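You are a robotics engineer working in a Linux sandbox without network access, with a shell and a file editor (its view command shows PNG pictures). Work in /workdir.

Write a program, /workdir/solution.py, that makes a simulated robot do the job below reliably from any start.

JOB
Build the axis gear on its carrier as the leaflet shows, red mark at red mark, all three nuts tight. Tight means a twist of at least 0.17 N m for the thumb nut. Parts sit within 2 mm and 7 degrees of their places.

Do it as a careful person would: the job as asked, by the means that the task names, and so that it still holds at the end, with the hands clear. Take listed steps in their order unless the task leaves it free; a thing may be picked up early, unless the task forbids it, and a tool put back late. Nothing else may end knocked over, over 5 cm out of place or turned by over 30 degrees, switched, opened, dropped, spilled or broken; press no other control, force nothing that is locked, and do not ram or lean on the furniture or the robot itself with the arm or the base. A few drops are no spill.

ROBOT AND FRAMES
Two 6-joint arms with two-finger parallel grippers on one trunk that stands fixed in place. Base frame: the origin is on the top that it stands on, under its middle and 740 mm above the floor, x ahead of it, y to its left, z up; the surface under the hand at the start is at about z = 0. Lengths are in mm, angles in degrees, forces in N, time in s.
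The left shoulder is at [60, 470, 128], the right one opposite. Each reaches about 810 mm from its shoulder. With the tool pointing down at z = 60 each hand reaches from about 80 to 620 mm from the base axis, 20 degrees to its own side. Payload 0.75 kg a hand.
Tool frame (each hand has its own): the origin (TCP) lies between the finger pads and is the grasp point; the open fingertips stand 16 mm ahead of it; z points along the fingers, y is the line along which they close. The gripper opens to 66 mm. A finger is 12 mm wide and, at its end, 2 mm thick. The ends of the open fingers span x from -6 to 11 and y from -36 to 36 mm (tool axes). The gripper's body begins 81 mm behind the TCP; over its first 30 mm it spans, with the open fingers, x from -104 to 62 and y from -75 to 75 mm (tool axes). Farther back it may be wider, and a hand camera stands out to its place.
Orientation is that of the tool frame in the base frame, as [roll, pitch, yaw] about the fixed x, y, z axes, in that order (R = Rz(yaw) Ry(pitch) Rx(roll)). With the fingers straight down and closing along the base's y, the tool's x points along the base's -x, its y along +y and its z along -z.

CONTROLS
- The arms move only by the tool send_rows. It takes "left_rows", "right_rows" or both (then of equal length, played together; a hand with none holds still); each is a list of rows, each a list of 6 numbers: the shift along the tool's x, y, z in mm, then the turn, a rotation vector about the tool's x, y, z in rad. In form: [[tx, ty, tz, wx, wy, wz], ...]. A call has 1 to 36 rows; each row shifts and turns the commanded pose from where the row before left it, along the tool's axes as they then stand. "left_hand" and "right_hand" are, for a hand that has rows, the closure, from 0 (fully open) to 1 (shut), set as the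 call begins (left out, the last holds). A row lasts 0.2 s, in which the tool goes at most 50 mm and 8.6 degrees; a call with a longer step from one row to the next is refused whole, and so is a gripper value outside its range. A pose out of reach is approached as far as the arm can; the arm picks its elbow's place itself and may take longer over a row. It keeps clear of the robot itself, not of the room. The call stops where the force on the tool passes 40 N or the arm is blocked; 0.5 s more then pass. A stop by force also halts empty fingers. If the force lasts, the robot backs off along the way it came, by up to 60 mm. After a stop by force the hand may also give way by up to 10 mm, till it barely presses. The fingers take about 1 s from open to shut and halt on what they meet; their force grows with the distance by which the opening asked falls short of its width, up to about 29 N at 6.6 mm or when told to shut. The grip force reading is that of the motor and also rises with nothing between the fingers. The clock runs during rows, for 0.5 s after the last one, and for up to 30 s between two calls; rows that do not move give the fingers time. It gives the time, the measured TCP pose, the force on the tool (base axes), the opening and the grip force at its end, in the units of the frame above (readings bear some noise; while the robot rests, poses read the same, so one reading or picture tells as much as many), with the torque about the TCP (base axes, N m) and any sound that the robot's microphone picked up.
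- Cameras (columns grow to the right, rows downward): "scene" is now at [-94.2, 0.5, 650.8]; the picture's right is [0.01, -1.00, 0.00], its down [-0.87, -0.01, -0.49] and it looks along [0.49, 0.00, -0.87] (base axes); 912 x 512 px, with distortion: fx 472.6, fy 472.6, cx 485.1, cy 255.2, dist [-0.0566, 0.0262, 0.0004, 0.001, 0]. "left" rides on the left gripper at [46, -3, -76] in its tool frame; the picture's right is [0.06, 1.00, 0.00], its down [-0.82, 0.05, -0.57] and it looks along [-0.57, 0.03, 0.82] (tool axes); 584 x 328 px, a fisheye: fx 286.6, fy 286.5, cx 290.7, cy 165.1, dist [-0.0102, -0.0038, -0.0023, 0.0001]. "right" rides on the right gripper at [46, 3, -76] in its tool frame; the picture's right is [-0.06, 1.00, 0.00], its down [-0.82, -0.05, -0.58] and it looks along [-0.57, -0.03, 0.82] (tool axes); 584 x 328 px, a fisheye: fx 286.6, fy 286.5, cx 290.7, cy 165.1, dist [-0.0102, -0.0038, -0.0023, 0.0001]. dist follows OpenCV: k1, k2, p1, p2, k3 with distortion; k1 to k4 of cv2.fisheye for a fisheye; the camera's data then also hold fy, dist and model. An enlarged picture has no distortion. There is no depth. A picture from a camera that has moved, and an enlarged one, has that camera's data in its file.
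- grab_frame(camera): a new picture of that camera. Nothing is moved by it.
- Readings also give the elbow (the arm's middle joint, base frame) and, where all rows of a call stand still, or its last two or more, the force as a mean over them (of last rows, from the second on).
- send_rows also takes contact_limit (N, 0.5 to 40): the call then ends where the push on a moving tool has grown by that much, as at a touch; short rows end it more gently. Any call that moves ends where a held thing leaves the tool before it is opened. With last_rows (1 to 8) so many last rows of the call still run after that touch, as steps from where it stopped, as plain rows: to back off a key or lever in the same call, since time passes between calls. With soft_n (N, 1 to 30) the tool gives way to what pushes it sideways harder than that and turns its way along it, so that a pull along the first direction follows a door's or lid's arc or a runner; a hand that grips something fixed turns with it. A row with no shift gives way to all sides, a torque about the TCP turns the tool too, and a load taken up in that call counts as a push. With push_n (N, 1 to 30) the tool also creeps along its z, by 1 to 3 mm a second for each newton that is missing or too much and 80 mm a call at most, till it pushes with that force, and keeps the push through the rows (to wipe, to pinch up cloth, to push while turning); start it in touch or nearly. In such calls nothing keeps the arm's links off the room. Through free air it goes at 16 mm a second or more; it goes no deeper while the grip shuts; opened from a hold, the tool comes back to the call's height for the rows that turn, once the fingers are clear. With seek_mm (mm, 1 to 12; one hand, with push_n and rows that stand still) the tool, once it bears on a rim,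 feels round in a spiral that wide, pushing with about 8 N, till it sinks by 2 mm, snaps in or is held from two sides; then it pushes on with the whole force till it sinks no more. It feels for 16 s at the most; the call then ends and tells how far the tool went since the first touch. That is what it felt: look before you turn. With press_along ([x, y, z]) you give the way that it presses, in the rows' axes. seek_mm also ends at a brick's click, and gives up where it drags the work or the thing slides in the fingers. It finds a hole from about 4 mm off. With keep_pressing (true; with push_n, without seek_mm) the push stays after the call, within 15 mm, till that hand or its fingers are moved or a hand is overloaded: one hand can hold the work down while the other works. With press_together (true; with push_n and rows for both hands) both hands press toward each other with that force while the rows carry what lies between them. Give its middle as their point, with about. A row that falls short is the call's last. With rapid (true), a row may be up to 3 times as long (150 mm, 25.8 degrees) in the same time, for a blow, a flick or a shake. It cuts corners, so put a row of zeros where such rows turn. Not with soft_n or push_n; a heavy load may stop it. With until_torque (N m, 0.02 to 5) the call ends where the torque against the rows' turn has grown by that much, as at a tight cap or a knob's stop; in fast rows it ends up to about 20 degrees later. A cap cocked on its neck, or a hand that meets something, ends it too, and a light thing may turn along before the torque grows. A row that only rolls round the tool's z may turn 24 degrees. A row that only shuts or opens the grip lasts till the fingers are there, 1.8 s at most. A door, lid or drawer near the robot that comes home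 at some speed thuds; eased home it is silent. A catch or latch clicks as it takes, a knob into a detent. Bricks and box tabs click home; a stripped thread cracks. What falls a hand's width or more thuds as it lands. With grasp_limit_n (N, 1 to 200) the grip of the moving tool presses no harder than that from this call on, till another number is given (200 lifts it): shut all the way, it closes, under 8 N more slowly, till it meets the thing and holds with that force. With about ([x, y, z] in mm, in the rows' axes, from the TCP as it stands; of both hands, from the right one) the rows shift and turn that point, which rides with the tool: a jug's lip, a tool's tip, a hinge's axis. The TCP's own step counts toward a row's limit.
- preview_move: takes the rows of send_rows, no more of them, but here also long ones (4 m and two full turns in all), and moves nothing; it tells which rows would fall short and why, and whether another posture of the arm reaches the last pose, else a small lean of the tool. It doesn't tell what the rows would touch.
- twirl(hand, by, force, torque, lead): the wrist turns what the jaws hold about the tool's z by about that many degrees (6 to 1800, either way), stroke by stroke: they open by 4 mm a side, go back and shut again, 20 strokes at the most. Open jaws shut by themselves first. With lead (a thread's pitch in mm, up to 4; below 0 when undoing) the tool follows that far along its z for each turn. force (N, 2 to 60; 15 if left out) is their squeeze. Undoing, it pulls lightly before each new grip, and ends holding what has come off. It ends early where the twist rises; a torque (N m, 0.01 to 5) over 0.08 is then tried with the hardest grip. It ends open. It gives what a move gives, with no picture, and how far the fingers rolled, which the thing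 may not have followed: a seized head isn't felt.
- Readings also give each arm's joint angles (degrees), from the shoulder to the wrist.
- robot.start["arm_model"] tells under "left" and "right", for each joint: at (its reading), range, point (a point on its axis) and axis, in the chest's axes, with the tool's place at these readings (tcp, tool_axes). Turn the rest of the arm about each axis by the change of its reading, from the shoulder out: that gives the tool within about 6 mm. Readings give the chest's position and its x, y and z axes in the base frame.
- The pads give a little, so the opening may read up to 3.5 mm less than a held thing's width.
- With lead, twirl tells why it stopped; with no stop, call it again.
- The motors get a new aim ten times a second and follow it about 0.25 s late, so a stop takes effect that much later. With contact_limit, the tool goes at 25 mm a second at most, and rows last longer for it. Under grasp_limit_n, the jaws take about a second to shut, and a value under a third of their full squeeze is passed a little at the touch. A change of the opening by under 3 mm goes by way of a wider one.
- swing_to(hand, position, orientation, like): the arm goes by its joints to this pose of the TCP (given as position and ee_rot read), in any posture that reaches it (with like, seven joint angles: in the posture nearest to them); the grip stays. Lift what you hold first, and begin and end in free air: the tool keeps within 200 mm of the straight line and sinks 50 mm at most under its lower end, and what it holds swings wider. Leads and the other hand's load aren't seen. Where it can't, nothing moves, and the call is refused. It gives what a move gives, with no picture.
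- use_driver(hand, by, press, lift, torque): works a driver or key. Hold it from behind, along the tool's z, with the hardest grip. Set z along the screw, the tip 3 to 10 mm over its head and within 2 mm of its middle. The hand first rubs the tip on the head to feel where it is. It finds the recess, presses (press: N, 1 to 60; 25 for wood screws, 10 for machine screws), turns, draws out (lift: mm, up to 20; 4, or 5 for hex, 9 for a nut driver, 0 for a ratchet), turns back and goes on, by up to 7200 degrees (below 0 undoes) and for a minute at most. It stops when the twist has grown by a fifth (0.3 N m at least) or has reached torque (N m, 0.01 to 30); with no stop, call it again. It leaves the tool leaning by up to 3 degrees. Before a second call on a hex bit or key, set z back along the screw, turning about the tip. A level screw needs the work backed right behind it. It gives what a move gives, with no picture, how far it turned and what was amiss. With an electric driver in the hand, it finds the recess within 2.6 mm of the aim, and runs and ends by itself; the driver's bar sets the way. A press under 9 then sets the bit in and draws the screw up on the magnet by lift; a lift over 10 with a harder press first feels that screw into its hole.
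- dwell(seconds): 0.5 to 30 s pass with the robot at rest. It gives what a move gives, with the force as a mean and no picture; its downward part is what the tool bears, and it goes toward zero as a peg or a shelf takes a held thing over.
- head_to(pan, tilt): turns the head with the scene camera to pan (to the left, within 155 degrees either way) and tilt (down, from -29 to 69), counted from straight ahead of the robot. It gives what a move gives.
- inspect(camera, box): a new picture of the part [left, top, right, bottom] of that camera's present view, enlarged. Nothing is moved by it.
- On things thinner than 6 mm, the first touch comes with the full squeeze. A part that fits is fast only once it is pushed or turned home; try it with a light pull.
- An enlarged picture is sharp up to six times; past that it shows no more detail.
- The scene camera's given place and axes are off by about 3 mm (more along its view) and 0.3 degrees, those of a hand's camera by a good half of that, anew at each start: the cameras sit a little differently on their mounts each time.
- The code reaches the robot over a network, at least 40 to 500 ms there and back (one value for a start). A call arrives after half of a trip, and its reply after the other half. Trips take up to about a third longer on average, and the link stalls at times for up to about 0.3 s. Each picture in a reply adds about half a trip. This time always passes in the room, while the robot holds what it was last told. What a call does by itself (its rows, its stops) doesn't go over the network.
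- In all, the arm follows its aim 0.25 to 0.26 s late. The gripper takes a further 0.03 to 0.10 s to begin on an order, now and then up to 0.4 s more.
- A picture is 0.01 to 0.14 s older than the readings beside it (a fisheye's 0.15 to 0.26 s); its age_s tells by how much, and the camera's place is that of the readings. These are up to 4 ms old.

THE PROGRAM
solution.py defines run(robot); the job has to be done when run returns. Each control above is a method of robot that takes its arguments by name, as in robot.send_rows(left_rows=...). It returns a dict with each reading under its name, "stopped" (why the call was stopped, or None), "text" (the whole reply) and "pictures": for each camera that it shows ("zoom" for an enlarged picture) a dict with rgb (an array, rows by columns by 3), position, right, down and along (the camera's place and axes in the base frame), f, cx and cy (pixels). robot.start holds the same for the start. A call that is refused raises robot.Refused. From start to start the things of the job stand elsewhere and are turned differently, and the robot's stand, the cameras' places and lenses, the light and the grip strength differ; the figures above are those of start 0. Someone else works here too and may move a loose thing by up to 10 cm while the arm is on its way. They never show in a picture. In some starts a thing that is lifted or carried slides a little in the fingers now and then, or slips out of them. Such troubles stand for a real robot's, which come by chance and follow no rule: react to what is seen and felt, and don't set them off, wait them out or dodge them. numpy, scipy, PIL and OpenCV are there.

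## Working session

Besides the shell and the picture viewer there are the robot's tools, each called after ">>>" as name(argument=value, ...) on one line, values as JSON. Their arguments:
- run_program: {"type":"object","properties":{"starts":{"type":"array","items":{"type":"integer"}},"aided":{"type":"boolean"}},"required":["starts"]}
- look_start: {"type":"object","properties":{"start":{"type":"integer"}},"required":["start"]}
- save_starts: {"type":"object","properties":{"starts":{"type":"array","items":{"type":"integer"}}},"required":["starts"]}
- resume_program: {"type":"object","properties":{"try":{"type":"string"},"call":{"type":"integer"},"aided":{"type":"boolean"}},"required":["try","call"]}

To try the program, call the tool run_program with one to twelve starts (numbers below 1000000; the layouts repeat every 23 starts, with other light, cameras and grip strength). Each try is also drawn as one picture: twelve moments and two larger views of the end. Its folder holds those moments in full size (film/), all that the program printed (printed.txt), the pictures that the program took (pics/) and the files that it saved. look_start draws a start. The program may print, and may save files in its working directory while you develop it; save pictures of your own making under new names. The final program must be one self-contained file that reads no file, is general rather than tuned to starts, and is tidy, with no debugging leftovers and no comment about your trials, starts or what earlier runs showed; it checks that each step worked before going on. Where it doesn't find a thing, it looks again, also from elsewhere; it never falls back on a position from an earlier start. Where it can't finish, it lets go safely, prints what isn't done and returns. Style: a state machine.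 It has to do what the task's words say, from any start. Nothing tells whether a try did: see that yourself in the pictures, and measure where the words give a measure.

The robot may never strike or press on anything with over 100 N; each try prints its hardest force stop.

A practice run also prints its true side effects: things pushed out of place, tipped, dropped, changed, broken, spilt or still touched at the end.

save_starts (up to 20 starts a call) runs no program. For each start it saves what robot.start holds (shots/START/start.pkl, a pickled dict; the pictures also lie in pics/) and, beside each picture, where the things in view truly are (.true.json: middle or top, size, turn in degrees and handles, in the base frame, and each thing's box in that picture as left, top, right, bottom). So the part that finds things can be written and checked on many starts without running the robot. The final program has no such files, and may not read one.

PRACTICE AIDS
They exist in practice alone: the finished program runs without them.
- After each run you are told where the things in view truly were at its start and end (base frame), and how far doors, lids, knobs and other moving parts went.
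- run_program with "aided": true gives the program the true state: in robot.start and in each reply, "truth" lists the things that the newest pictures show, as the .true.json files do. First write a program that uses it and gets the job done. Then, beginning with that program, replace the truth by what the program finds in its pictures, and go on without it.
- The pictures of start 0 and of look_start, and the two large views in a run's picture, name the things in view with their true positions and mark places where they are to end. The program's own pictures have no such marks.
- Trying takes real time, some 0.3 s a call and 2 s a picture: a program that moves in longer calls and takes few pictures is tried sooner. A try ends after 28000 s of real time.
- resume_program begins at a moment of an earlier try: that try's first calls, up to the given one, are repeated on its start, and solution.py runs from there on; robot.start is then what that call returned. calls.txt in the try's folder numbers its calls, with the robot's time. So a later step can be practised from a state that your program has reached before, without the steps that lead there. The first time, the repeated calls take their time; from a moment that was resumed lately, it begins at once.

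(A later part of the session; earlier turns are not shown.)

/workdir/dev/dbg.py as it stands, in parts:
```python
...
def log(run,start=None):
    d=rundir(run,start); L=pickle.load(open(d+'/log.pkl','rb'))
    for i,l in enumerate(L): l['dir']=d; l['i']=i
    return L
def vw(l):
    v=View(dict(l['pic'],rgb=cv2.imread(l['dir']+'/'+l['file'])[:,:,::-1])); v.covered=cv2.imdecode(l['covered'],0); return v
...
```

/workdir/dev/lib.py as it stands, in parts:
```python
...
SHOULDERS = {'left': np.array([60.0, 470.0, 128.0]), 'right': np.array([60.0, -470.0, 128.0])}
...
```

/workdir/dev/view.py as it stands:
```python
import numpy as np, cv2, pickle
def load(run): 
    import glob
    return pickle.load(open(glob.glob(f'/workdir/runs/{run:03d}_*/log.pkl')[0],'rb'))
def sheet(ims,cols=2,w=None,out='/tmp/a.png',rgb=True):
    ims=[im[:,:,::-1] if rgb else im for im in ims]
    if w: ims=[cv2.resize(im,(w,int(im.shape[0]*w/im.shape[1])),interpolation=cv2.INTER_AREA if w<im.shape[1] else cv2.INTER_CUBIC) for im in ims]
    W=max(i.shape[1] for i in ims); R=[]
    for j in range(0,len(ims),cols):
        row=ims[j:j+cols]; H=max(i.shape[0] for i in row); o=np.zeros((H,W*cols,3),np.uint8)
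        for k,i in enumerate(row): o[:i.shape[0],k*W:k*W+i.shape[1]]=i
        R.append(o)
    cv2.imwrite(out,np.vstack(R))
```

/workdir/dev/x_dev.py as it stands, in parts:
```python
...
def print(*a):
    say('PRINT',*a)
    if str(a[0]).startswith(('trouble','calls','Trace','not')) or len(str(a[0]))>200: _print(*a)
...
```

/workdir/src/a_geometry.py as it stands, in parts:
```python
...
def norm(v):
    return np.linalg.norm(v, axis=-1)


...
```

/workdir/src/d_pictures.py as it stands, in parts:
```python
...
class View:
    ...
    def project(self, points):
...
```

```bash
cd /workdir/dev; cat t13.py | head -8; python - <<'E'
import pickle,lib
from dbg import *
for k in range(12):
    r=pickle.load(open(f'room{k}.pkl','rb')); b=[x for x in r[0] if x[0]=='base'] if isinstance(r[0],list) else r[0]
    p=(b[0][1] if isinstance(b,list) else b)[:3,3]; print(k,p.round(0),[round(norm((p-s)[:2])) for s in SHOULDERS.values()])
E
```

```text
from dbg import *
import time,sys,os
class R: start=pickle.load(open('/workdir/shots/0/start.pkl','rb'))
for k in map(int,sys.argv[1:]):
    room=Room(); f=f'/workdir/dev/room{k}.pkl'; KN={x.name:x for x in vars(lib).values() if isinstance(x,Kind)}
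    if not os.path.exists(f):
        P=pickle.load(open(f'/workdir/runs/009_start{k}/pics.pkl','rb')); V=[View(p) for p in P]
        S=Survey(room,V[0],V[1:]); S.find_fixtures(); S.find_parts([s[0] for s in STEPS]); S.find_strangers()
0 [302. -26.   0.] [552, 506]
1 [311.  73.   0.] [470, 598]
2 [251.  76.   0.] [438, 578]
3 [309.  15.   0.] [518, 545]
4 [254.  69.   0.] [445, 573]
5 [303.  17.   0.] [514, 544]
6 [306. -82.   0.] [604, 459]
7 [256.  67.   0.] [448, 572]
8 [309.  22.   0.] [512, 551]
9 [306.  23.   0.] [511, 551]
10 [300. -33.   0.] [557, 498]
11 [308.  26.   0.] [509, 554]
```

>>> run_program(starts=[0,4,2,5])

```text
start 0: the program ran to its end; ended at 192 s after 109 calls; force stops 0; side effects: gear nut is still touched; gear cover is still touched; picture: runs/015_start0/film.png
truly, at the start (base frame, mm): pin ring middle [350.0, 157.0, 13.0], turned -92.0 degrees; gold cam middle [409.0, -5.0, 5.0], turned -87.0 degrees; blue disc middle [122.0, 256.0, 5.0], turned -166.0 degrees; black cam middle [471.0, 213.0, 5.0], turned 81.0 degrees; red disc middle [452.0, 343.0, 5.0], turned 131.0 degrees; ring pin middle [191.0, -48.0, 24.0], turned -143.0 degrees; ring pin middle [92.0, -285.0, 24.0], turned -79.0 degrees; ring pin middle [416.0, -45.0, 24.0], turned 2.0 degrees; ring pin middle [412.0, -426.0, 24.0], turned 140.0 degrees; ring pin middle [436.0, 48.0, 24.0], turned -29.0 degrees; ring pin middle [243.0, 87.0, 24.0], turned -102.0 degrees; ring pin middle [184.0, -89.0, 24.0], turned -43.0 degrees; roller sleeve middle [378.0, -181.0, 17.0], turned -111.0 degrees; roller sleeve middle [114.0, 67.0, 17.0], turned -53.0 degrees; roller sleeve middle [159.0, -362.0, 17.0], turned 165.0 degrees; carrier cover middle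 [451.0, -180.0, 11.0], turned -66.0 degrees
truly, at the end (base frame, mm): pin ring middle [350.0, 157.0, 13.0], turned -92.0 degrees; gold cam middle [409.0, -5.0, 5.0], turned -87.0 degrees; blue disc middle [122.0, 256.0, 5.0], turned -166.0 degrees; black cam middle [471.0, 213.0, 5.0], turned 81.0 degrees; red disc middle [452.0, 343.0, 5.0], turned 131.0 degrees; ring pin middle [191.0, -48.0, 24.0], turned -143.0 degrees; ring pin middle [92.0, -285.0, 24.0], turned -79.0 degrees; ring pin middle [416.0, -45.0, 24.0], turned 2.0 degrees; ring pin middle [412.0, -426.0, 24.0], turned 140.0 degrees; ring pin middle [436.0, 48.0, 24.0], turned -29.0 degrees; ring pin middle [243.0, 87.0, 24.0], turned -102.0 degrees; ring pin middle [184.0, -89.0, 24.0], turned -43.0 degrees; roller sleeve middle [333.0, -30.0, 49.0], turned -109.0 degrees; roller sleeve middle [291.0, -6.0, 49.0], turned -70.0 degrees; roller sleeve middle [291.0, -54.0, 49.0], turned 178.0 degrees; carrier cover middle [311.0, -31.0, 78.0], turned -90.0 degrees
trouble: the right arm was stopped: stopped in row 16 (right hand): the arm was blocked (hand on something outside); the commanded pose is now the measured one
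calls 109 real 579 s

start 4: the program ran to its end; ended at 324 s after 174 calls; force stops 1, the hardest at 40 N; side effects: gear nut on the floor; gear nut is still touched; gear cover is still touched; picture: runs/015_start4/film.png
truly, at the start (base frame, mm): pin ring middle [89.0, 275.0, 13.0], turned 96.0 degrees; gold cam middle [97.0, -50.0, 5.0], turned 161.0 degrees; blue disc middle [229.0, 420.0, 5.0], turned -5.0 degrees; black cam middle [278.0, 212.0, 5.0], turned -122.0 degrees; red disc middle [377.0, 435.0, 5.0], turned 138.0 degrees; ring pin middle [214.0, 268.0, 24.0], turned -36.0 degrees; ring pin middle [376.0, -282.0, 24.0], turned -123.0 degrees; ring pin middle [442.0, 25.0, 24.0], turned -90.0 degrees; ring pin middle [196.0, 191.0, 24.0], turned 145.0 degrees; ring pin middle [102.0, -206.0, 24.0], turned 118.0 degrees; ring pin middle [86.0, 67.0, 24.0], turned 42.0 degrees; ring pin middle [328.0, -91.0, 24.0], turned -28.0 degrees; roller sleeve middle [383.0, 133.0, 17.0], turned 78.0 degrees; roller sleeve middle [88.0, 130.0, 17.0], turned 125.0 degrees; roller sleeve middle [306.0, -323.0, 17.0], turned 116.0 degrees; carrier cover middle [411.0, -186.0, 11.0], turned -56.0 degrees
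truly, at the end (base frame, mm): pin ring middle [89.0, 275.0, 13.0], turned 96.0 degrees; gold cam middle [97.0, -50.0, 5.0], turned 161.0 degrees; blue disc middle [229.0, 420.0, 5.0], turned -5.0 degrees; black cam middle [278.0, 212.0, 5.0], turned -122.0 degrees; red disc middle [377.0, 435.0, 5.0], turned 138.0 degrees; ring pin middle [214.0, 268.0, 24.0], turned -36.0 degrees; ring pin middle [376.0, -282.0, 24.0], turned -123.0 degrees; ring pin middle [442.0, 25.0, 24.0], turned -90.0 degrees; ring pin middle [196.0, 191.0, 24.0], turned 145.0 degrees; ring pin middle [102.0, -206.0, 24.0], turned 118.0 degrees; ring pin middle [86.0, 67.0, 24.0], turned 42.0 degrees; ring pin middle [328.0, -91.0, 24.0], turned -28.0 degrees; roller sleeve middle [283.0, 70.0, 49.0], turned 79.0 degrees; roller sleeve middle [241.0, 94.0, 49.0], turned 139.0 degrees; roller sleeve middle [241.0, 46.0, 49.0], turned 162.0 degrees; carrier cover middle [261.0, 69.0, 77.0], turned -90.0 degrees
trouble: the left arm was stopped: stopped in row 10 (right hand): the arm was blocked (hand on the other arm); the commanded pose is now the measured one
trouble: the left arm was stopped: stopped in row 10 (right hand): the force on the tool passed its limit at 40 N (the readings are from after the stop) (hand on the other arm); the commanded pose is now the measured one
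trouble: the left arm was stopped: stopped in row 13 (left hand): the arm was blocked (hand on something outside); the commanded pose is now the measured one
calls 174 real 971 s

start 2: the program ran to its end; ended at 132 s after 96 calls; force stops 0; side effects: gear nut is still touched; picture: runs/015_start2/film.png
truly, at the start (base frame, mm): pin ring middle [87.0, 228.0, 13.0], turned 170.0 degrees; gold cam middle [110.0, 51.0, 5.0], turned 14.0 degrees; blue disc middle [305.0, 315.0, 5.0], turned -2.0 degrees; black cam middle [433.0, 73.0, 5.0], turned 160.0 degrees; red disc middle [493.0, 378.0, 5.0], turned 168.0 degrees; ring pin middle [375.0, 154.0, 24.0], turned 82.0 degrees; ring pin middle [100.0, -166.0, 24.0], turned 174.0 degrees; ring pin middle [192.0, -314.0, 24.0], turned -56.0 degrees; ring pin middle [343.0, 165.0, 24.0], turned -100.0 degrees; ring pin middle [327.0, -178.0, 24.0], turned -2.0 degrees; ring pin middle [329.0, -230.0, 24.0], turned 108.0 degrees; ring pin middle [70.0, 3.0, 24.0], turned -176.0 degrees; roller sleeve middle [397.0, -3.0, 17.0], turned 141.0 degrees; roller sleeve middle [339.0, -64.0, 17.0], turned 71.0 degrees; roller sleeve middle [365.0, -256.0, 17.0], turned 157.0 degrees; carrier cover middle [409.0, -103.0, 11.0], turned 12.0 degrees
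truly, at the end (base frame, mm): pin ring middle [87.0, 228.0, 13.0], turned 170.0 degrees; gold cam middle [182.0, 304.0, 5.0], turned 60.0 degrees; blue disc middle [305.0, 315.0, 5.0], turned -2.0 degrees; black cam middle [433.0, 73.0, 5.0], turned 160.0 degrees; red disc middle [493.0, 378.0, 5.0], turned 168.0 degrees; ring pin middle [375.0, 154.0, 24.0], turned 82.0 degrees; ring pin middle [100.0, -166.0, 24.0], turned 174.0 degrees; ring pin middle [192.0, -314.0, 24.0], turned -56.0 degrees; ring pin middle [361.0, 249.0, 24.0], turned -90.0 degrees; ring pin middle [327.0, -178.0, 24.0], turned -2.0 degrees; ring pin middle [329.0, -230.0, 24.0], turned 108.0 degrees; ring pin middle [195.0, 235.0, 6.0], turned -104.0 degrees; roller sleeve middle [397.0, -3.0, 17.0], turned 141.0 degrees; roller sleeve middle [359.0, -356.0, 7.0], turned 137.0 degrees; roller sleeve middle [365.0, -256.0, 17.0], turned 157.0 degrees; carrier cover middle [409.0, -103.0, 11.0], turned 12.0 degrees
 p=places[np.random.RandomState(len(self.steps)).randint(len(places))]; T=arm.pose.copy(); T[:3,3]=p+UP*(T[2,3]+70)
             ~~~~~~~~~~~~~~~~~~~~~~~~~~~~~~~~~~~~~~~~~~~~~~^^^^^^^^^^^^^
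  File "numpy/random/mtrand.pyx", line 796, in numpy.random.mtrand.RandomState.randint
  File "numpy/random/_bounded_integers.pyx", line 1334, in numpy.random._bounded_integers._rand_int64
ValueError: high <= 0

calls 96 real 395 s

start 5: the program ran to its end; ended at 193 s after 186 calls; force stops 0; side effects: none; picture: runs/015_start5/film.png
truly, at the start (base frame, mm): pin ring middle [205.0, 231.0, 13.0], turned 103.0 degrees; gold cam middle [189.0, 102.0, 5.0], turned -79.0 degrees; blue disc middle [355.0, 193.0, 5.0], turned -86.0 degrees; black cam middle [103.0, 349.0, 5.0], turned -21.0 degrees; red disc middle [458.0, 350.0, 5.0], turned 10.0 degrees; ring pin middle [454.0, 44.0, 24.0], turned 148.0 degrees; ring pin middle [396.0, -214.0, 24.0], turned -36.0 degrees; ring pin middle [435.0, -73.0, 24.0], turned 147.0 degrees; ring pin middle [444.0, -354.0, 24.0], turned -37.0 degrees; ring pin middle [147.0, -148.0, 24.0], turned 174.0 degrees; ring pin middle [122.0, 36.0, 24.0], turned 48.0 degrees; ring pin middle [144.0, -219.0, 24.0], turned -111.0 degrees; roller sleeve middle [399.0, -354.0, 17.0], turned 61.0 degrees; roller sleeve middle [441.0, -179.0, 17.0], turned -93.0 degrees; roller sleeve middle [153.0, -33.0, 17.0], turned 31.0 degrees; carrier cover middle [552.0, -285.0, 11.0], turned -97.0 degrees
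truly, at the end (base frame, mm): pin ring middle [205.0, 231.0, 13.0], turned 103.0 degrees; gold cam middle [243.0, 331.0, 5.0], turned -54.0 degrees; blue disc middle [355.0, 193.0, 5.0], turned -86.0 degrees; black cam middle [103.0, 349.0, 5.0], turned -21.0 degrees; red disc middle [458.0, 350.0, 5.0], turned 10.0 degrees; ring pin middle [454.0, 44.0, 24.0], turned 148.0 degrees; ring pin middle [396.0, -214.0, 24.0], turned -36.0 degrees; ring pin middle [435.0, -73.0, 24.0], turned 147.0 degrees; ring pin middle [444.0, -354.0, 24.0], turned -37.0 degrees; ring pin middle [144.0, -335.0, 6.0], turned 99.0 degrees; ring pin middle [318.0, 280.0, 6.0], turned 146.0 degrees; ring pin middle [144.0, -219.0, 24.0], turned -111.0 degrees; roller sleeve middle [399.0, -354.0, 17.0], turned 61.0 degrees; roller sleeve middle [441.0, -179.0, 17.0], turned -93.0 degrees; roller sleeve middle [166.0, 151.0, 7.0], turned 111.0 degrees; carrier cover middle [552.0, -285.0, 11.0], turned -97.0 degrees
trouble: the gold cam is not where it was
trouble: the thumb nut is not where it was
trouble: the thumb nut is not where it was
trouble: the thumb nut is not where it was
calls 186 real 718 s
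```

```bash
cd /workdir/runs; awk '/== bring sleeve/&&!n++,/== choose sleeve/' 015_start0/trace.txt | cut -c1-150; awk '/== approach thumb/,0' 015_start0/trace.txt | cut -c1-230 | sed 's/  */ /g'; sed -n 3,24p 015_start0/trace.txt | grep -E "fit|look"| cut -c1-100 | paste - - | sed 's/  */ /g'
```

```text
[41 54] == bring sleeve
[43 57]   look 11 moved 0.79
[43 57]     best sleeve share 0.59 n 147 [ 0.4  -0.05  1.04  0.57  0.4   0.  ] rivals 0.42@7
[43 57]     fit base share 0.54 n 537 [-0.51 -0.84  0.47 -0.11  0.2   0.15]
[43 57] == insert sleeve
[44 60]   miss [ 0.05  0.62 -0.82] dq [-0.02  0.26 -0.28  0.12  0.13 -0.19] F [1.  2.  2.1]
[45 60]   look 12 moved 0.28
[45 60]     best sleeve share 0.60 n 151 [-0.72 -0.5  -0.64 -0.14  0.01 -0.  ] rivals 0.42@7 0.42@7
[45 60]     fit base share 0.53 n 505 [ 0.02  0.05 -0.02  0.01 -0.01 -0.04]
[46 64]   miss [-0.25  0.05  0.59] dq [ 0.1  -0.15  0.14 -0.16 -0.11  0.28] F [0.8 1.8 2.2]
[46 64] == lower sleeve
[47 66]   miss [-0.11  0.18  0.5 ] dq [ 0.1  -0.22  0.29 -0.18 -0.31  0.23] F [1.2 1.9 2.4]
[47 66] == release sleeve
[48 67]   grip 20.9 -> 20.6 0.1
[49 68] == check sleeve
[50 68]   look 13 moved 0.82
[50 68]     fit base share 0.55 n 450 [ 0.2   0.13  0.08  0.02 -0.05 -0.02]
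[50 68]     best sleeve share 0.69 n 237 [-0.01 -0.21  0.32  0.    0.05 -0.  ] rivals 0.67@1 0.43@5
[50 68] PRINT sleeve off by [-0.  -0.2  0.3  0.   0.  -0. ] 0.69
[50 68] == choose sleeve
[89 134] == approach thumb nut right lean 0 cost 1.7 [ 386.81 -293.43 0. ]
[91 137] look 26 moved 1.11
[91 137] best thumb nut share 0.63 n 170 [-0.07 -0.49 -1.02 -0.02 0.06 -0. ] rivals 
[91 137] == grasp thumb nut
[92 140] miss [ 1.07 1.3 -0.37] dq [ 0.08 0.23 -0.26 0.03 -0.07 0.33] F [1.4 0.8 2.2]
[93 141] grip 0 -> 21.1 28.8
[93 141] == bring thumb nut
[95 144] look 27 moved 0.44
[95 144] best thumb nut share 0.70 n 116 [ 0.9 -0.38 -0.97 0.57 0.2 -0. ] rivals 0.52@2 0.29@13
[95 144] fit base share 0.44 n 694 [-0.41 -0.92 0.2 -0.13 0.23 0.29]
[95 144] == insert thumb nut
[96 147] miss [ 0.63 0.42 -0.5 ] dq [ 0.03 0.17 -0.2 -0.14 0.03 0.08] F [1.1 0.6 2.5]
[97 147] look 28 moved 0.61
[97 147] best thumb nut share 0.65 n 114 [-0.36 0.22 -0.17 0.06 -0.05 -0. ] rivals 0.25@14 0.28@12
[97 147] fit base share 0.43 n 631 [-0.07 0.22 0.08 -0.02 0.02 -0.09]
[98 151] miss [0.02 0.18 0.5 ] dq [-0. 0.04 -0.17 0.03 0.14 0.08] F [3.5 5.7 9.3]
[99 152] pushed pos [330.16 -25.02 112.01] aim [330.19 -25.25 108.43] q6 0.1/-0.0 w 21.1 F [ 4. 4.8 11.1] Tq [-0.23 0.14 0.05]
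[100 154] TEXT send_rows None | right joints allow a turn about the tool's z of: [20.0, -330.0]
[100 154] turn pos [330.06 -26.24 111.17] aim [330.19 -25.25 107.89] q6 154.6/155.0 w 21.1 F [-2.4 -4.6 6. ] Tq [-0.11 0.05 0.11]
[101 158] back pos [328.67 -25.65 103.72] aim [330.19 -25.25 107.89] q6 -154.8/-155.0 w 28.0 F [-2.5 -3.2 -0.7] Tq [ 0. -0.08 -0.04]
[102 162] TEXT send_rows None | right joints allow a turn about the tool's z of: [20.0, -330.0]
[102 162] turn pos [329.85 -26.84 102.76] aim [330.19 -25.25 106.81] q6 154.6/155.0 w 20.5 F [-2.9 -3.9 0.4] Tq [-0.01 0.13 0.13]
[103 166] back pos [329.36 -26.63 101.58] aim [330.19 -25.25 106.81] q6 -154.6/-155.0 w 27.6 F [-0.7 -0.5 0.4] Tq [-0.06 0.01 -0.11]
[104 171] TEXT send_rows None | right joints allow a turn about the tool's z of: [20.0, -330.0]
[104 171] turn pos [329.95 -25.42 100.53] aim [330.19 -25.25 105.74] q6 154.9/155.0 w 20.6 F [4.3 5.4 5.1] Tq [-0.08 0.24 0.1 ]
[105 175] back pos [329.85 -25.92 100.05] aim [330.19 -25.25 105.74] q6 -154.8/-155.0 w 27.5 F [ 0. -1.6 0.2] Tq [ 0.02 0.06 -0.11]
[106 179] TEXT send_rows None | right joints allow a turn about the tool's z of: [20.0, -330.0]
[106 179] turn pos [329.84 -26.54 99.46] aim [330.19 -25.25 104.66] q6 154.9/155.0 w 20.6 F [-3.1 -4.4 0.3] Tq [0.06 0.05 0.13]
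[107 183] back pos [330.14 -25.81 98.84] aim [330.19 -25.25 104.66] q6 -154.8/-155.0 w 27.3 F [3.8 4.2 1.8] Tq [-0.05 -0.02 -0.06]
[108 188] TEXT send_rows None | right joints allow a turn about the tool's z of: [20.0, -330.0]
[108 188] turn pos [329.74 -25.62 97.62] aim [330.19 -25.25 103.58] q6 154.4/155.0 w 20.6 F [3.1 3.7 1.3] Tq [-0.07 0.15 0.11]
[109 192] TEXT send_rows stopped in row 16 (right hand): the arm was blocked (hand on something outside); the commanded pose is now the measured one | right joints allow a turn about the tool's z of: [260.0, -80.0] / stops so fa
[109 192] PRINT trouble: the right arm was stopped: stopped in row 16 (right hand): the arm was blocked (hand on something outside); the commanded pose is now the measured one
[109 192] == recover thumb nut
[109 192] PRINT calls 109 real 579 s
[19 26] look 0 moved 1.34	[19 26] fit base share 0.56 n 826 [ 2.73 1.14 -5.82 2.8 1.95 1.35]
[21 28] look 1 moved 0.48	[21 28] fit base share 0.58 n 845 [ 0.07 0.7 1.73 0.28 -0.28 -0.04]
[23 30] look 2 moved 0.88	[23 30] fit base share 0.59 n 798 [ 0.58 -0.43 1.53 -0.13 -0.5 -0. ]
[25 32] look 3 moved 0.54	[25 32] fit base share 0.59 n 859 [-0.36 0.01 -0.24 -0.05 -0.11 -0.07]
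[27 34] look 4 moved 0.57	[27 34] fit base share 0.48 n 781 [ 1.89 -0.36 0.83 0.14 -0.15 -0.67]
[29 38] look 5 moved 1.24	[29 38] fit base share 0.66 n 845 [ 0.08 3.32 1.04 2.28 -1.23 3.28]
[31 40] look 6 moved 1.10	[31 40] fit base share 0.67 n 871 [ 1.59 -1.11 -1.11 0.35 0.55 -0.15]
[33 42] look 7 moved 1.93	[33 42] fit base share 0.65 n 811 [ 0.22 -1.48 -0.01 -0.06 0.19 -0.13]
[35 44] look 8 moved 0.46	[35 44] fit base share 0.66 n 854 [ 0.19 -0.67 -0.16 0.04 -0.03 0.09]
[37 47] look 9 moved 1.70	[37 47] fit base share 0.61 n 821 [ 0.26 -0.64 0.38 0.1 0.09 -0.01]
```

```bash
cd /workdir/runs; grep -E "approach|trouble|grip 0|off by|turn pos|pushed|back pos" 015_start4/trace.txt | cut -c1-120 | sed 's/PRINT//g; s/  */ /g' | tail -32; echo; grep -E -A3 "== approach" 015_start5/trace.txt | grep -E "approach|best" | tail -12| sed 's/  */ /g' | cut -c1-120; grep -E "dropped" 015_start[25]/trace.txt
```

```text
[39 56] grip 0 -> 13.1 24.0
[50 76] sleeve off by [ 0.1 -0.2 0.6 0.2 -0.4 -0. ] 0.59
[50 76] == approach sleeve left lean 0 cost 1.2 [ 86.71 129.1 0. ]
[54 84] grip 0 -> 12.8 23.9
[63 99] sleeve off by [-0.3 -0.1 0.1 -0.1 0.2 -0. ] 0.69
[63 99] == approach sleeve right lean 10 cost 2.6 [ 304.41 -323.1 0. ]
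[67 106] grip 0 -> 12.7 23.9
[78 127] sleeve off by [-0.2 0.2 0.4 -0.1 -0.1 0. ] 0.78
[78 127] == approach cover right lean 10 cost 3.6 [ 403.22 -190.7 0. ]
[82 135] grip 0 -> 20.9 24.2
[92 152] cover off by [-0.2 0.2 0.7 0.3 -0.3 -0.2] 0.55
[92 152] == approach thumb nut right lean 0 cost 7.8 relay [ 134.29 -248.32 0. ]
[96 161] grip 0 -> 20.6 23.3
[100 170] == approach thumb nut left lean 0 cost 1.4 [120. 19.41 0. ]
[101 173] trouble: the left arm was stopped: stopped in row 10 (right hand): the arm was blocked (hand on the othe
[118 178] == approach thumb nut right lean 0 cost 7.8 relay [ 250.19 -309.54 0. ]
[124 213] grip 0 -> 20.4 23.5
[128 222] == approach thumb nut left lean 0 cost 1.4 [120. 19.41 0. ]
[129 225] trouble: the left arm was stopped: stopped in row 10 (right hand): the force on the tool passed its limi
[146 230] == approach thumb nut right lean 10 cost 8.3 relay [ 286.87 -367.43 0. ]
[152 264] grip 0 -> 20.7 24.6
[156 274] == approach thumb nut left lean 0 cost 1.4 [120. 19.41 0. ]
[160 282] grip 0 -> 20.6 24.1
[166 293] pushed pos [282.56 70.13 111.84] aim [282.67 70.24 108.04] q6 -0.6/-0.7 w 20.6 F [ 0. 0.7 10.9] Tq [ 0
[167 295] turn pos [282.56 69.97 111.02] aim [282.67 70.24 107.5 ] q6 -154.5/-155.0 w 20.6 F [1. 0.7 8.8] Tq [0.0
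[168 300] back pos [282.07 70.54 104.49] aim [282.67 70.24 107.5 ] q6 154.5/155.0 w 27.8 F [ 0.6 -0.5 1.3] Tq [-0
[169 304] turn pos [281.78 70.53 103.39] aim [282.67 70.24 106.42] q6 -154.8/-155.0 w 20.5 F [ 1.5 -0.9 6.1] Tq [
[170 308] back pos [282.59 70.74 102.59] aim [282.67 70.24 106.42] q6 154.4/155.0 w 27.5 F [1.5 1. 0.6] Tq [ 0.03
[171 312] turn pos [281.99 70.23 101.3 ] aim [282.67 70.24 105.35] q6 -154.5/-155.0 w 20.6 F [0.3 0.6 2.3] Tq [-0.
[172 316] back pos [283.52 71.31 100.3 ] aim [282.67 70.24 105.35] q6 154.3/155.0 w 27.4 F [ 0.4 -0.1 1.4] Tq [ 0
[173 321] turn pos [281.91 70.63 99.2 ] aim [282.67 70.24 104.27] q6 -154.6/-155.0 w 20.7 F [ 1. -0.1 1.4] Tq [
[174 324] trouble: the left arm was stopped: stopped in row 13 (left hand): the arm was blocked (hand on something

[68 85] == approach pin right lean 0 cost 2.0 [ 143.69 -150.46 0. ]
[70 87] best pin share 0.76 n 218 [ 0.42 0.11 -0.24 0.03 -0.1 -0. ] rivals 
[88 97] == approach gold cam left lean -10 cost 4.0 [186.48 99.86 0. ]
[90 101] best gold cam share 0.02 n 184 [ 6.29 7.26 3.21 0. -0. 11.93] rivals 0.01@10 0.02@4 0.02@6
[118 105] == approach gold cam left lean -10 cost 3.1 [115.76 78.49 0. ]
[120 128] best gold cam share 0.75 n 197 [ 0.25 -0.2 0.95 -0.02 0. 3.3 ] rivals 0.66@1
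[124 137] == approach thumb nut right lean 0 cost 1.8 [119.56 -92.64 0. ]
[126 141] best thumb nut share 0.26 n 166 [ 4.66 -6.17 -3.67 -0.02 0.02 0. ] rivals 0.10@9 0.23@2 0.20@4
[154 145] == approach thumb nut right lean 0 cost 1.8 [119.54 -92.58 0. ]
[156 166] best thumb nut share 0.24 n 165 [ 4.6 -5.81 -1.58 -0. -0. -0. ] rivals 0.13@7 0.23@2 0.23@5
[184 171] == approach thumb nut right lean 0 cost 1.8 [119.52 -92.56 0. ]
[186 192] best thumb nut share 0.24 n 167 [ 3.99 -5.19 -2.84 0.01 0. 0. ] rivals 0.11@7 0.24@2 0.21@3
015_start2/trace.txt:[54 72] dropped pin [214.29 232.94   0.  ]
015_start2/trace.txt:[60 85] dropped sleeve [ 381.43 -330.      0.  ]
015_start2/trace.txt:[66 95] dropped thumb nut [ 381.43 -194.12    0.  ]
015_start2/trace.txt:[72 106] dropped pin [362.86 252.35   0.  ]
015_start2/trace.txt:[92 125] dropped gold cam [177.14 310.59   0.  ]
015_start5/trace.txt:[56 62] dropped pin [344.29 310.59   0.  ]
015_start5/trace.txt:[62 74] dropped sleeve [140.   135.88   0.  ]
015_start5/trace.txt:[68 85] dropped thumb nut [177.14 -58.24   0.  ]
015_start5/trace.txt:[74 95] dropped pin [ 177.14 -330.      0.  ]
015_start5/trace.txt:[124 137] dropped gold cam [251.43 330.     0.  ]
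```

View /workdir/runs/015_start4/film.png

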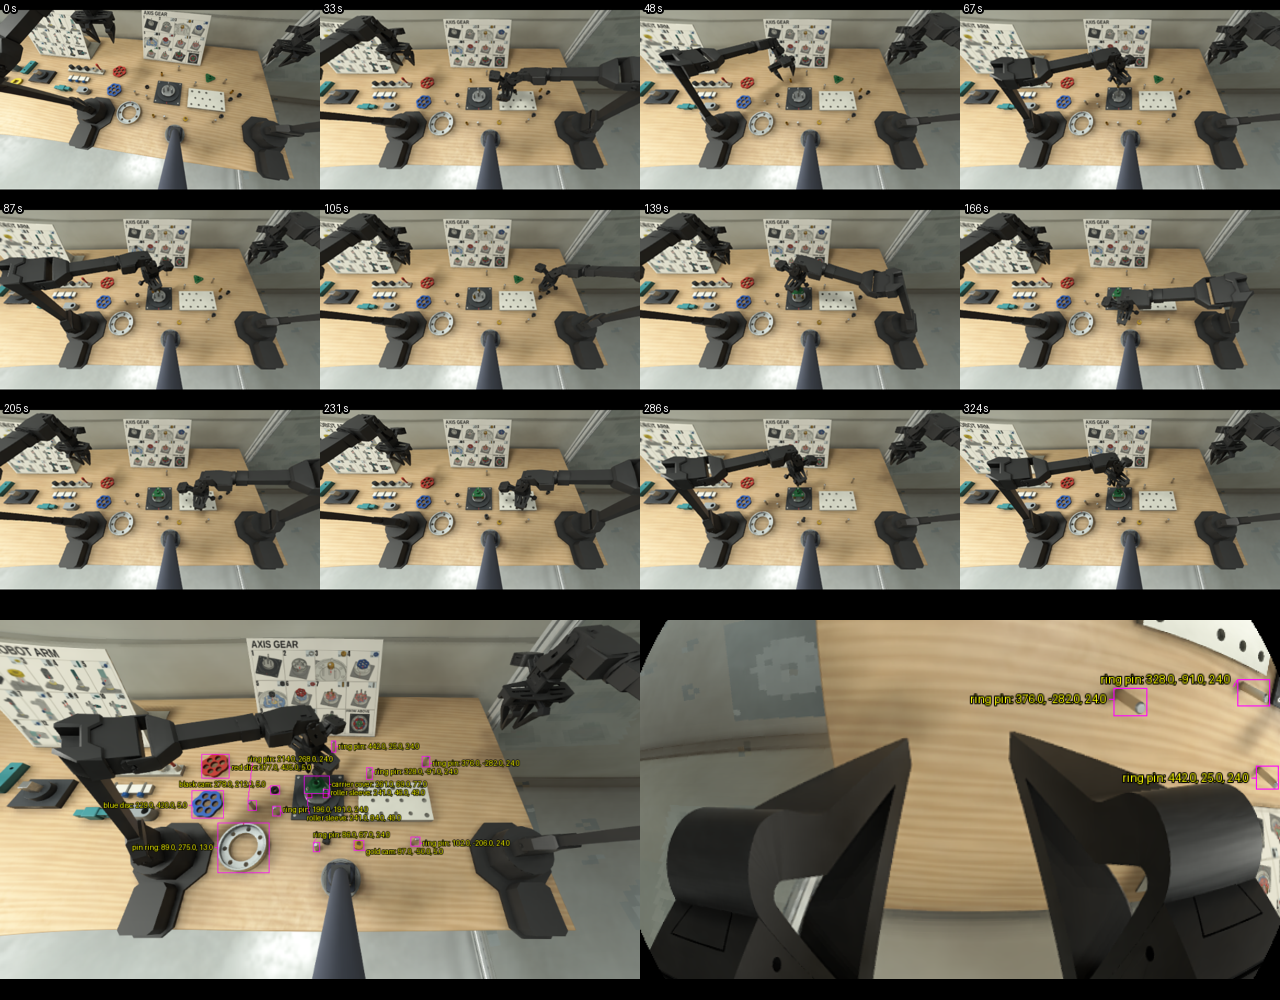

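```bash
cd /workdir/dev; cat > t19.py <<'E'
from dbg import *
def crop(L,tag,p,r=45):
    V=[vw(l) for l in L if l['tag']==tag][:12]; p=np.array(p,float)
    v=min(V,key=lambda v:np.abs(v.project(p)/v.size-.5).max()); u=v.project(p); h=r*v.focal[0]/norm(p-v.T[:3,3])
    return cv2.resize(cv2.getRectSubPix(v.rgb,(int(2*h),int(2*h)),tuple(map(float,u))),(240,240),interpolation=cv2.INTER_CUBIC)
L2,L5=log(15,2),log(15,5)
ims=[crop(L2,'after_tile',p) for p in([193,235,6],[357,-356,7],[361,249,24])]+[crop(L2,'after_tile',[381,-194,8],90)]+[crop(L5,'after_tile',p) for p in([142,-335,6],[316,280,6],[164,151,7],[120,-92,10])]
for i in (-1,-5):
    v=vw([l for l in L5 if l['tag'].startswith('approach')][i]); ims.append(v.rgb)
sheet(ims,5,270)
E
python t19.py
```

```text
(no output)
```

View /tmp/a.png

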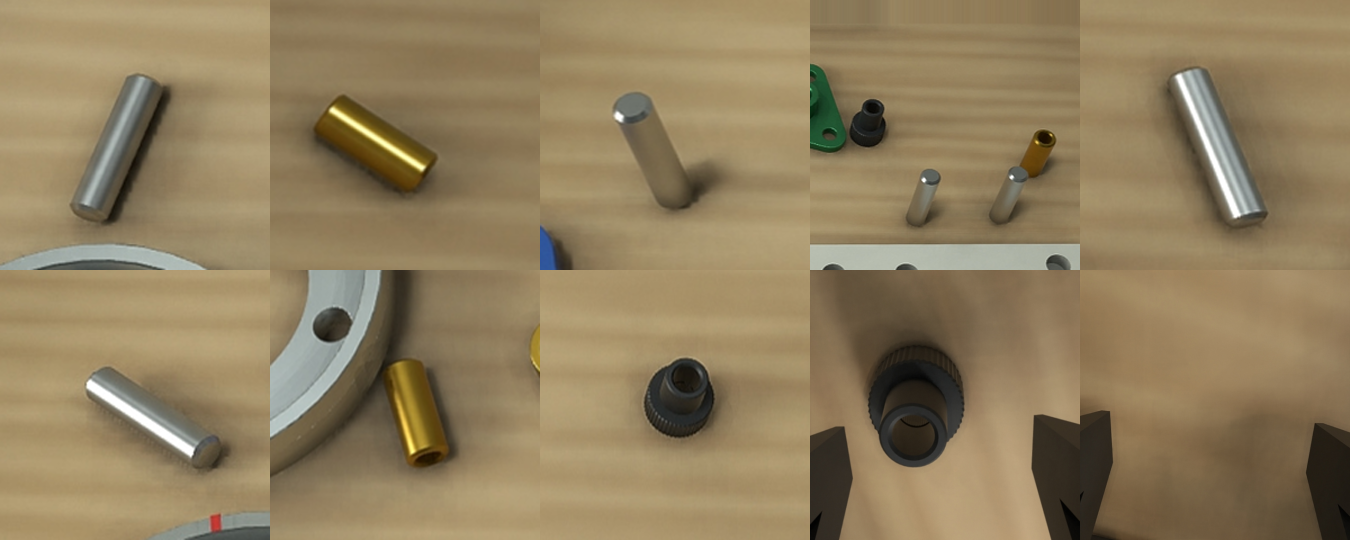

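```bash
cd /workdir/runs/015_start4; awk '/^\[92 152\] == approach/,/^\[102 /' trace.txt | cut -c1-150 | sed 's/  */ /g'; python - <<'E'
import cv2,glob,numpy as np
fs=sorted(glob.glob('pics/*scene.png')); print(fs)
ims=[cv2.resize(cv2.imread(f)[250:470,330:660],None,fx=1.3,fy=1.3,interpolation=cv2.INTER_CUBIC) for f in fs[1:4]]
cv2.imwrite('/tmp/a.png',np.hstack(ims))
E
```

```text
[92 152] == approach thumb nut right lean 0 cost 7.8 relay [ 134.29 -248.32 0. ]
[94 157] look 25 moved 0.97
[94 157] best thumb nut share 0.69 n 170 [ 1.97 -0.66 0.55 -0.02 0.01 0. ] rivals 
[94 157] == grasp thumb nut
[95 160] miss [0.29 0.86 1.23] dq [-0.11 -0.05 -0.26 0.17 0.28 -0.22] F [1.3 0.1 3.1]
[96 161] grip 0 -> 20.6 23.3
[96 161] == set_down thumb nut
[99 168] grip 33 -> 33.2 0.1
[100 170] == choose thumb nut
[100 170] == approach thumb nut left lean 0 cost 1.4 [120. 19.41 0. ]
[101 173] TEXT send_rows stopped in row 10 (right hand): the arm was blocked (hand on the other arm); the commanded pose is now the measured one | l
[101 173] PRINT trouble: the left arm was stopped: stopped in row 10 (right hand): the arm was blocked (hand on the other arm); the commanded pose is 
[101 173] == recover thumb nut
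[102 174] grip 33 -> 32.8 0.0
['pics/000_scene.png', 'pics/005_scene.png', 'pics/128_scene.png', 'pics/159_scene.png']
```

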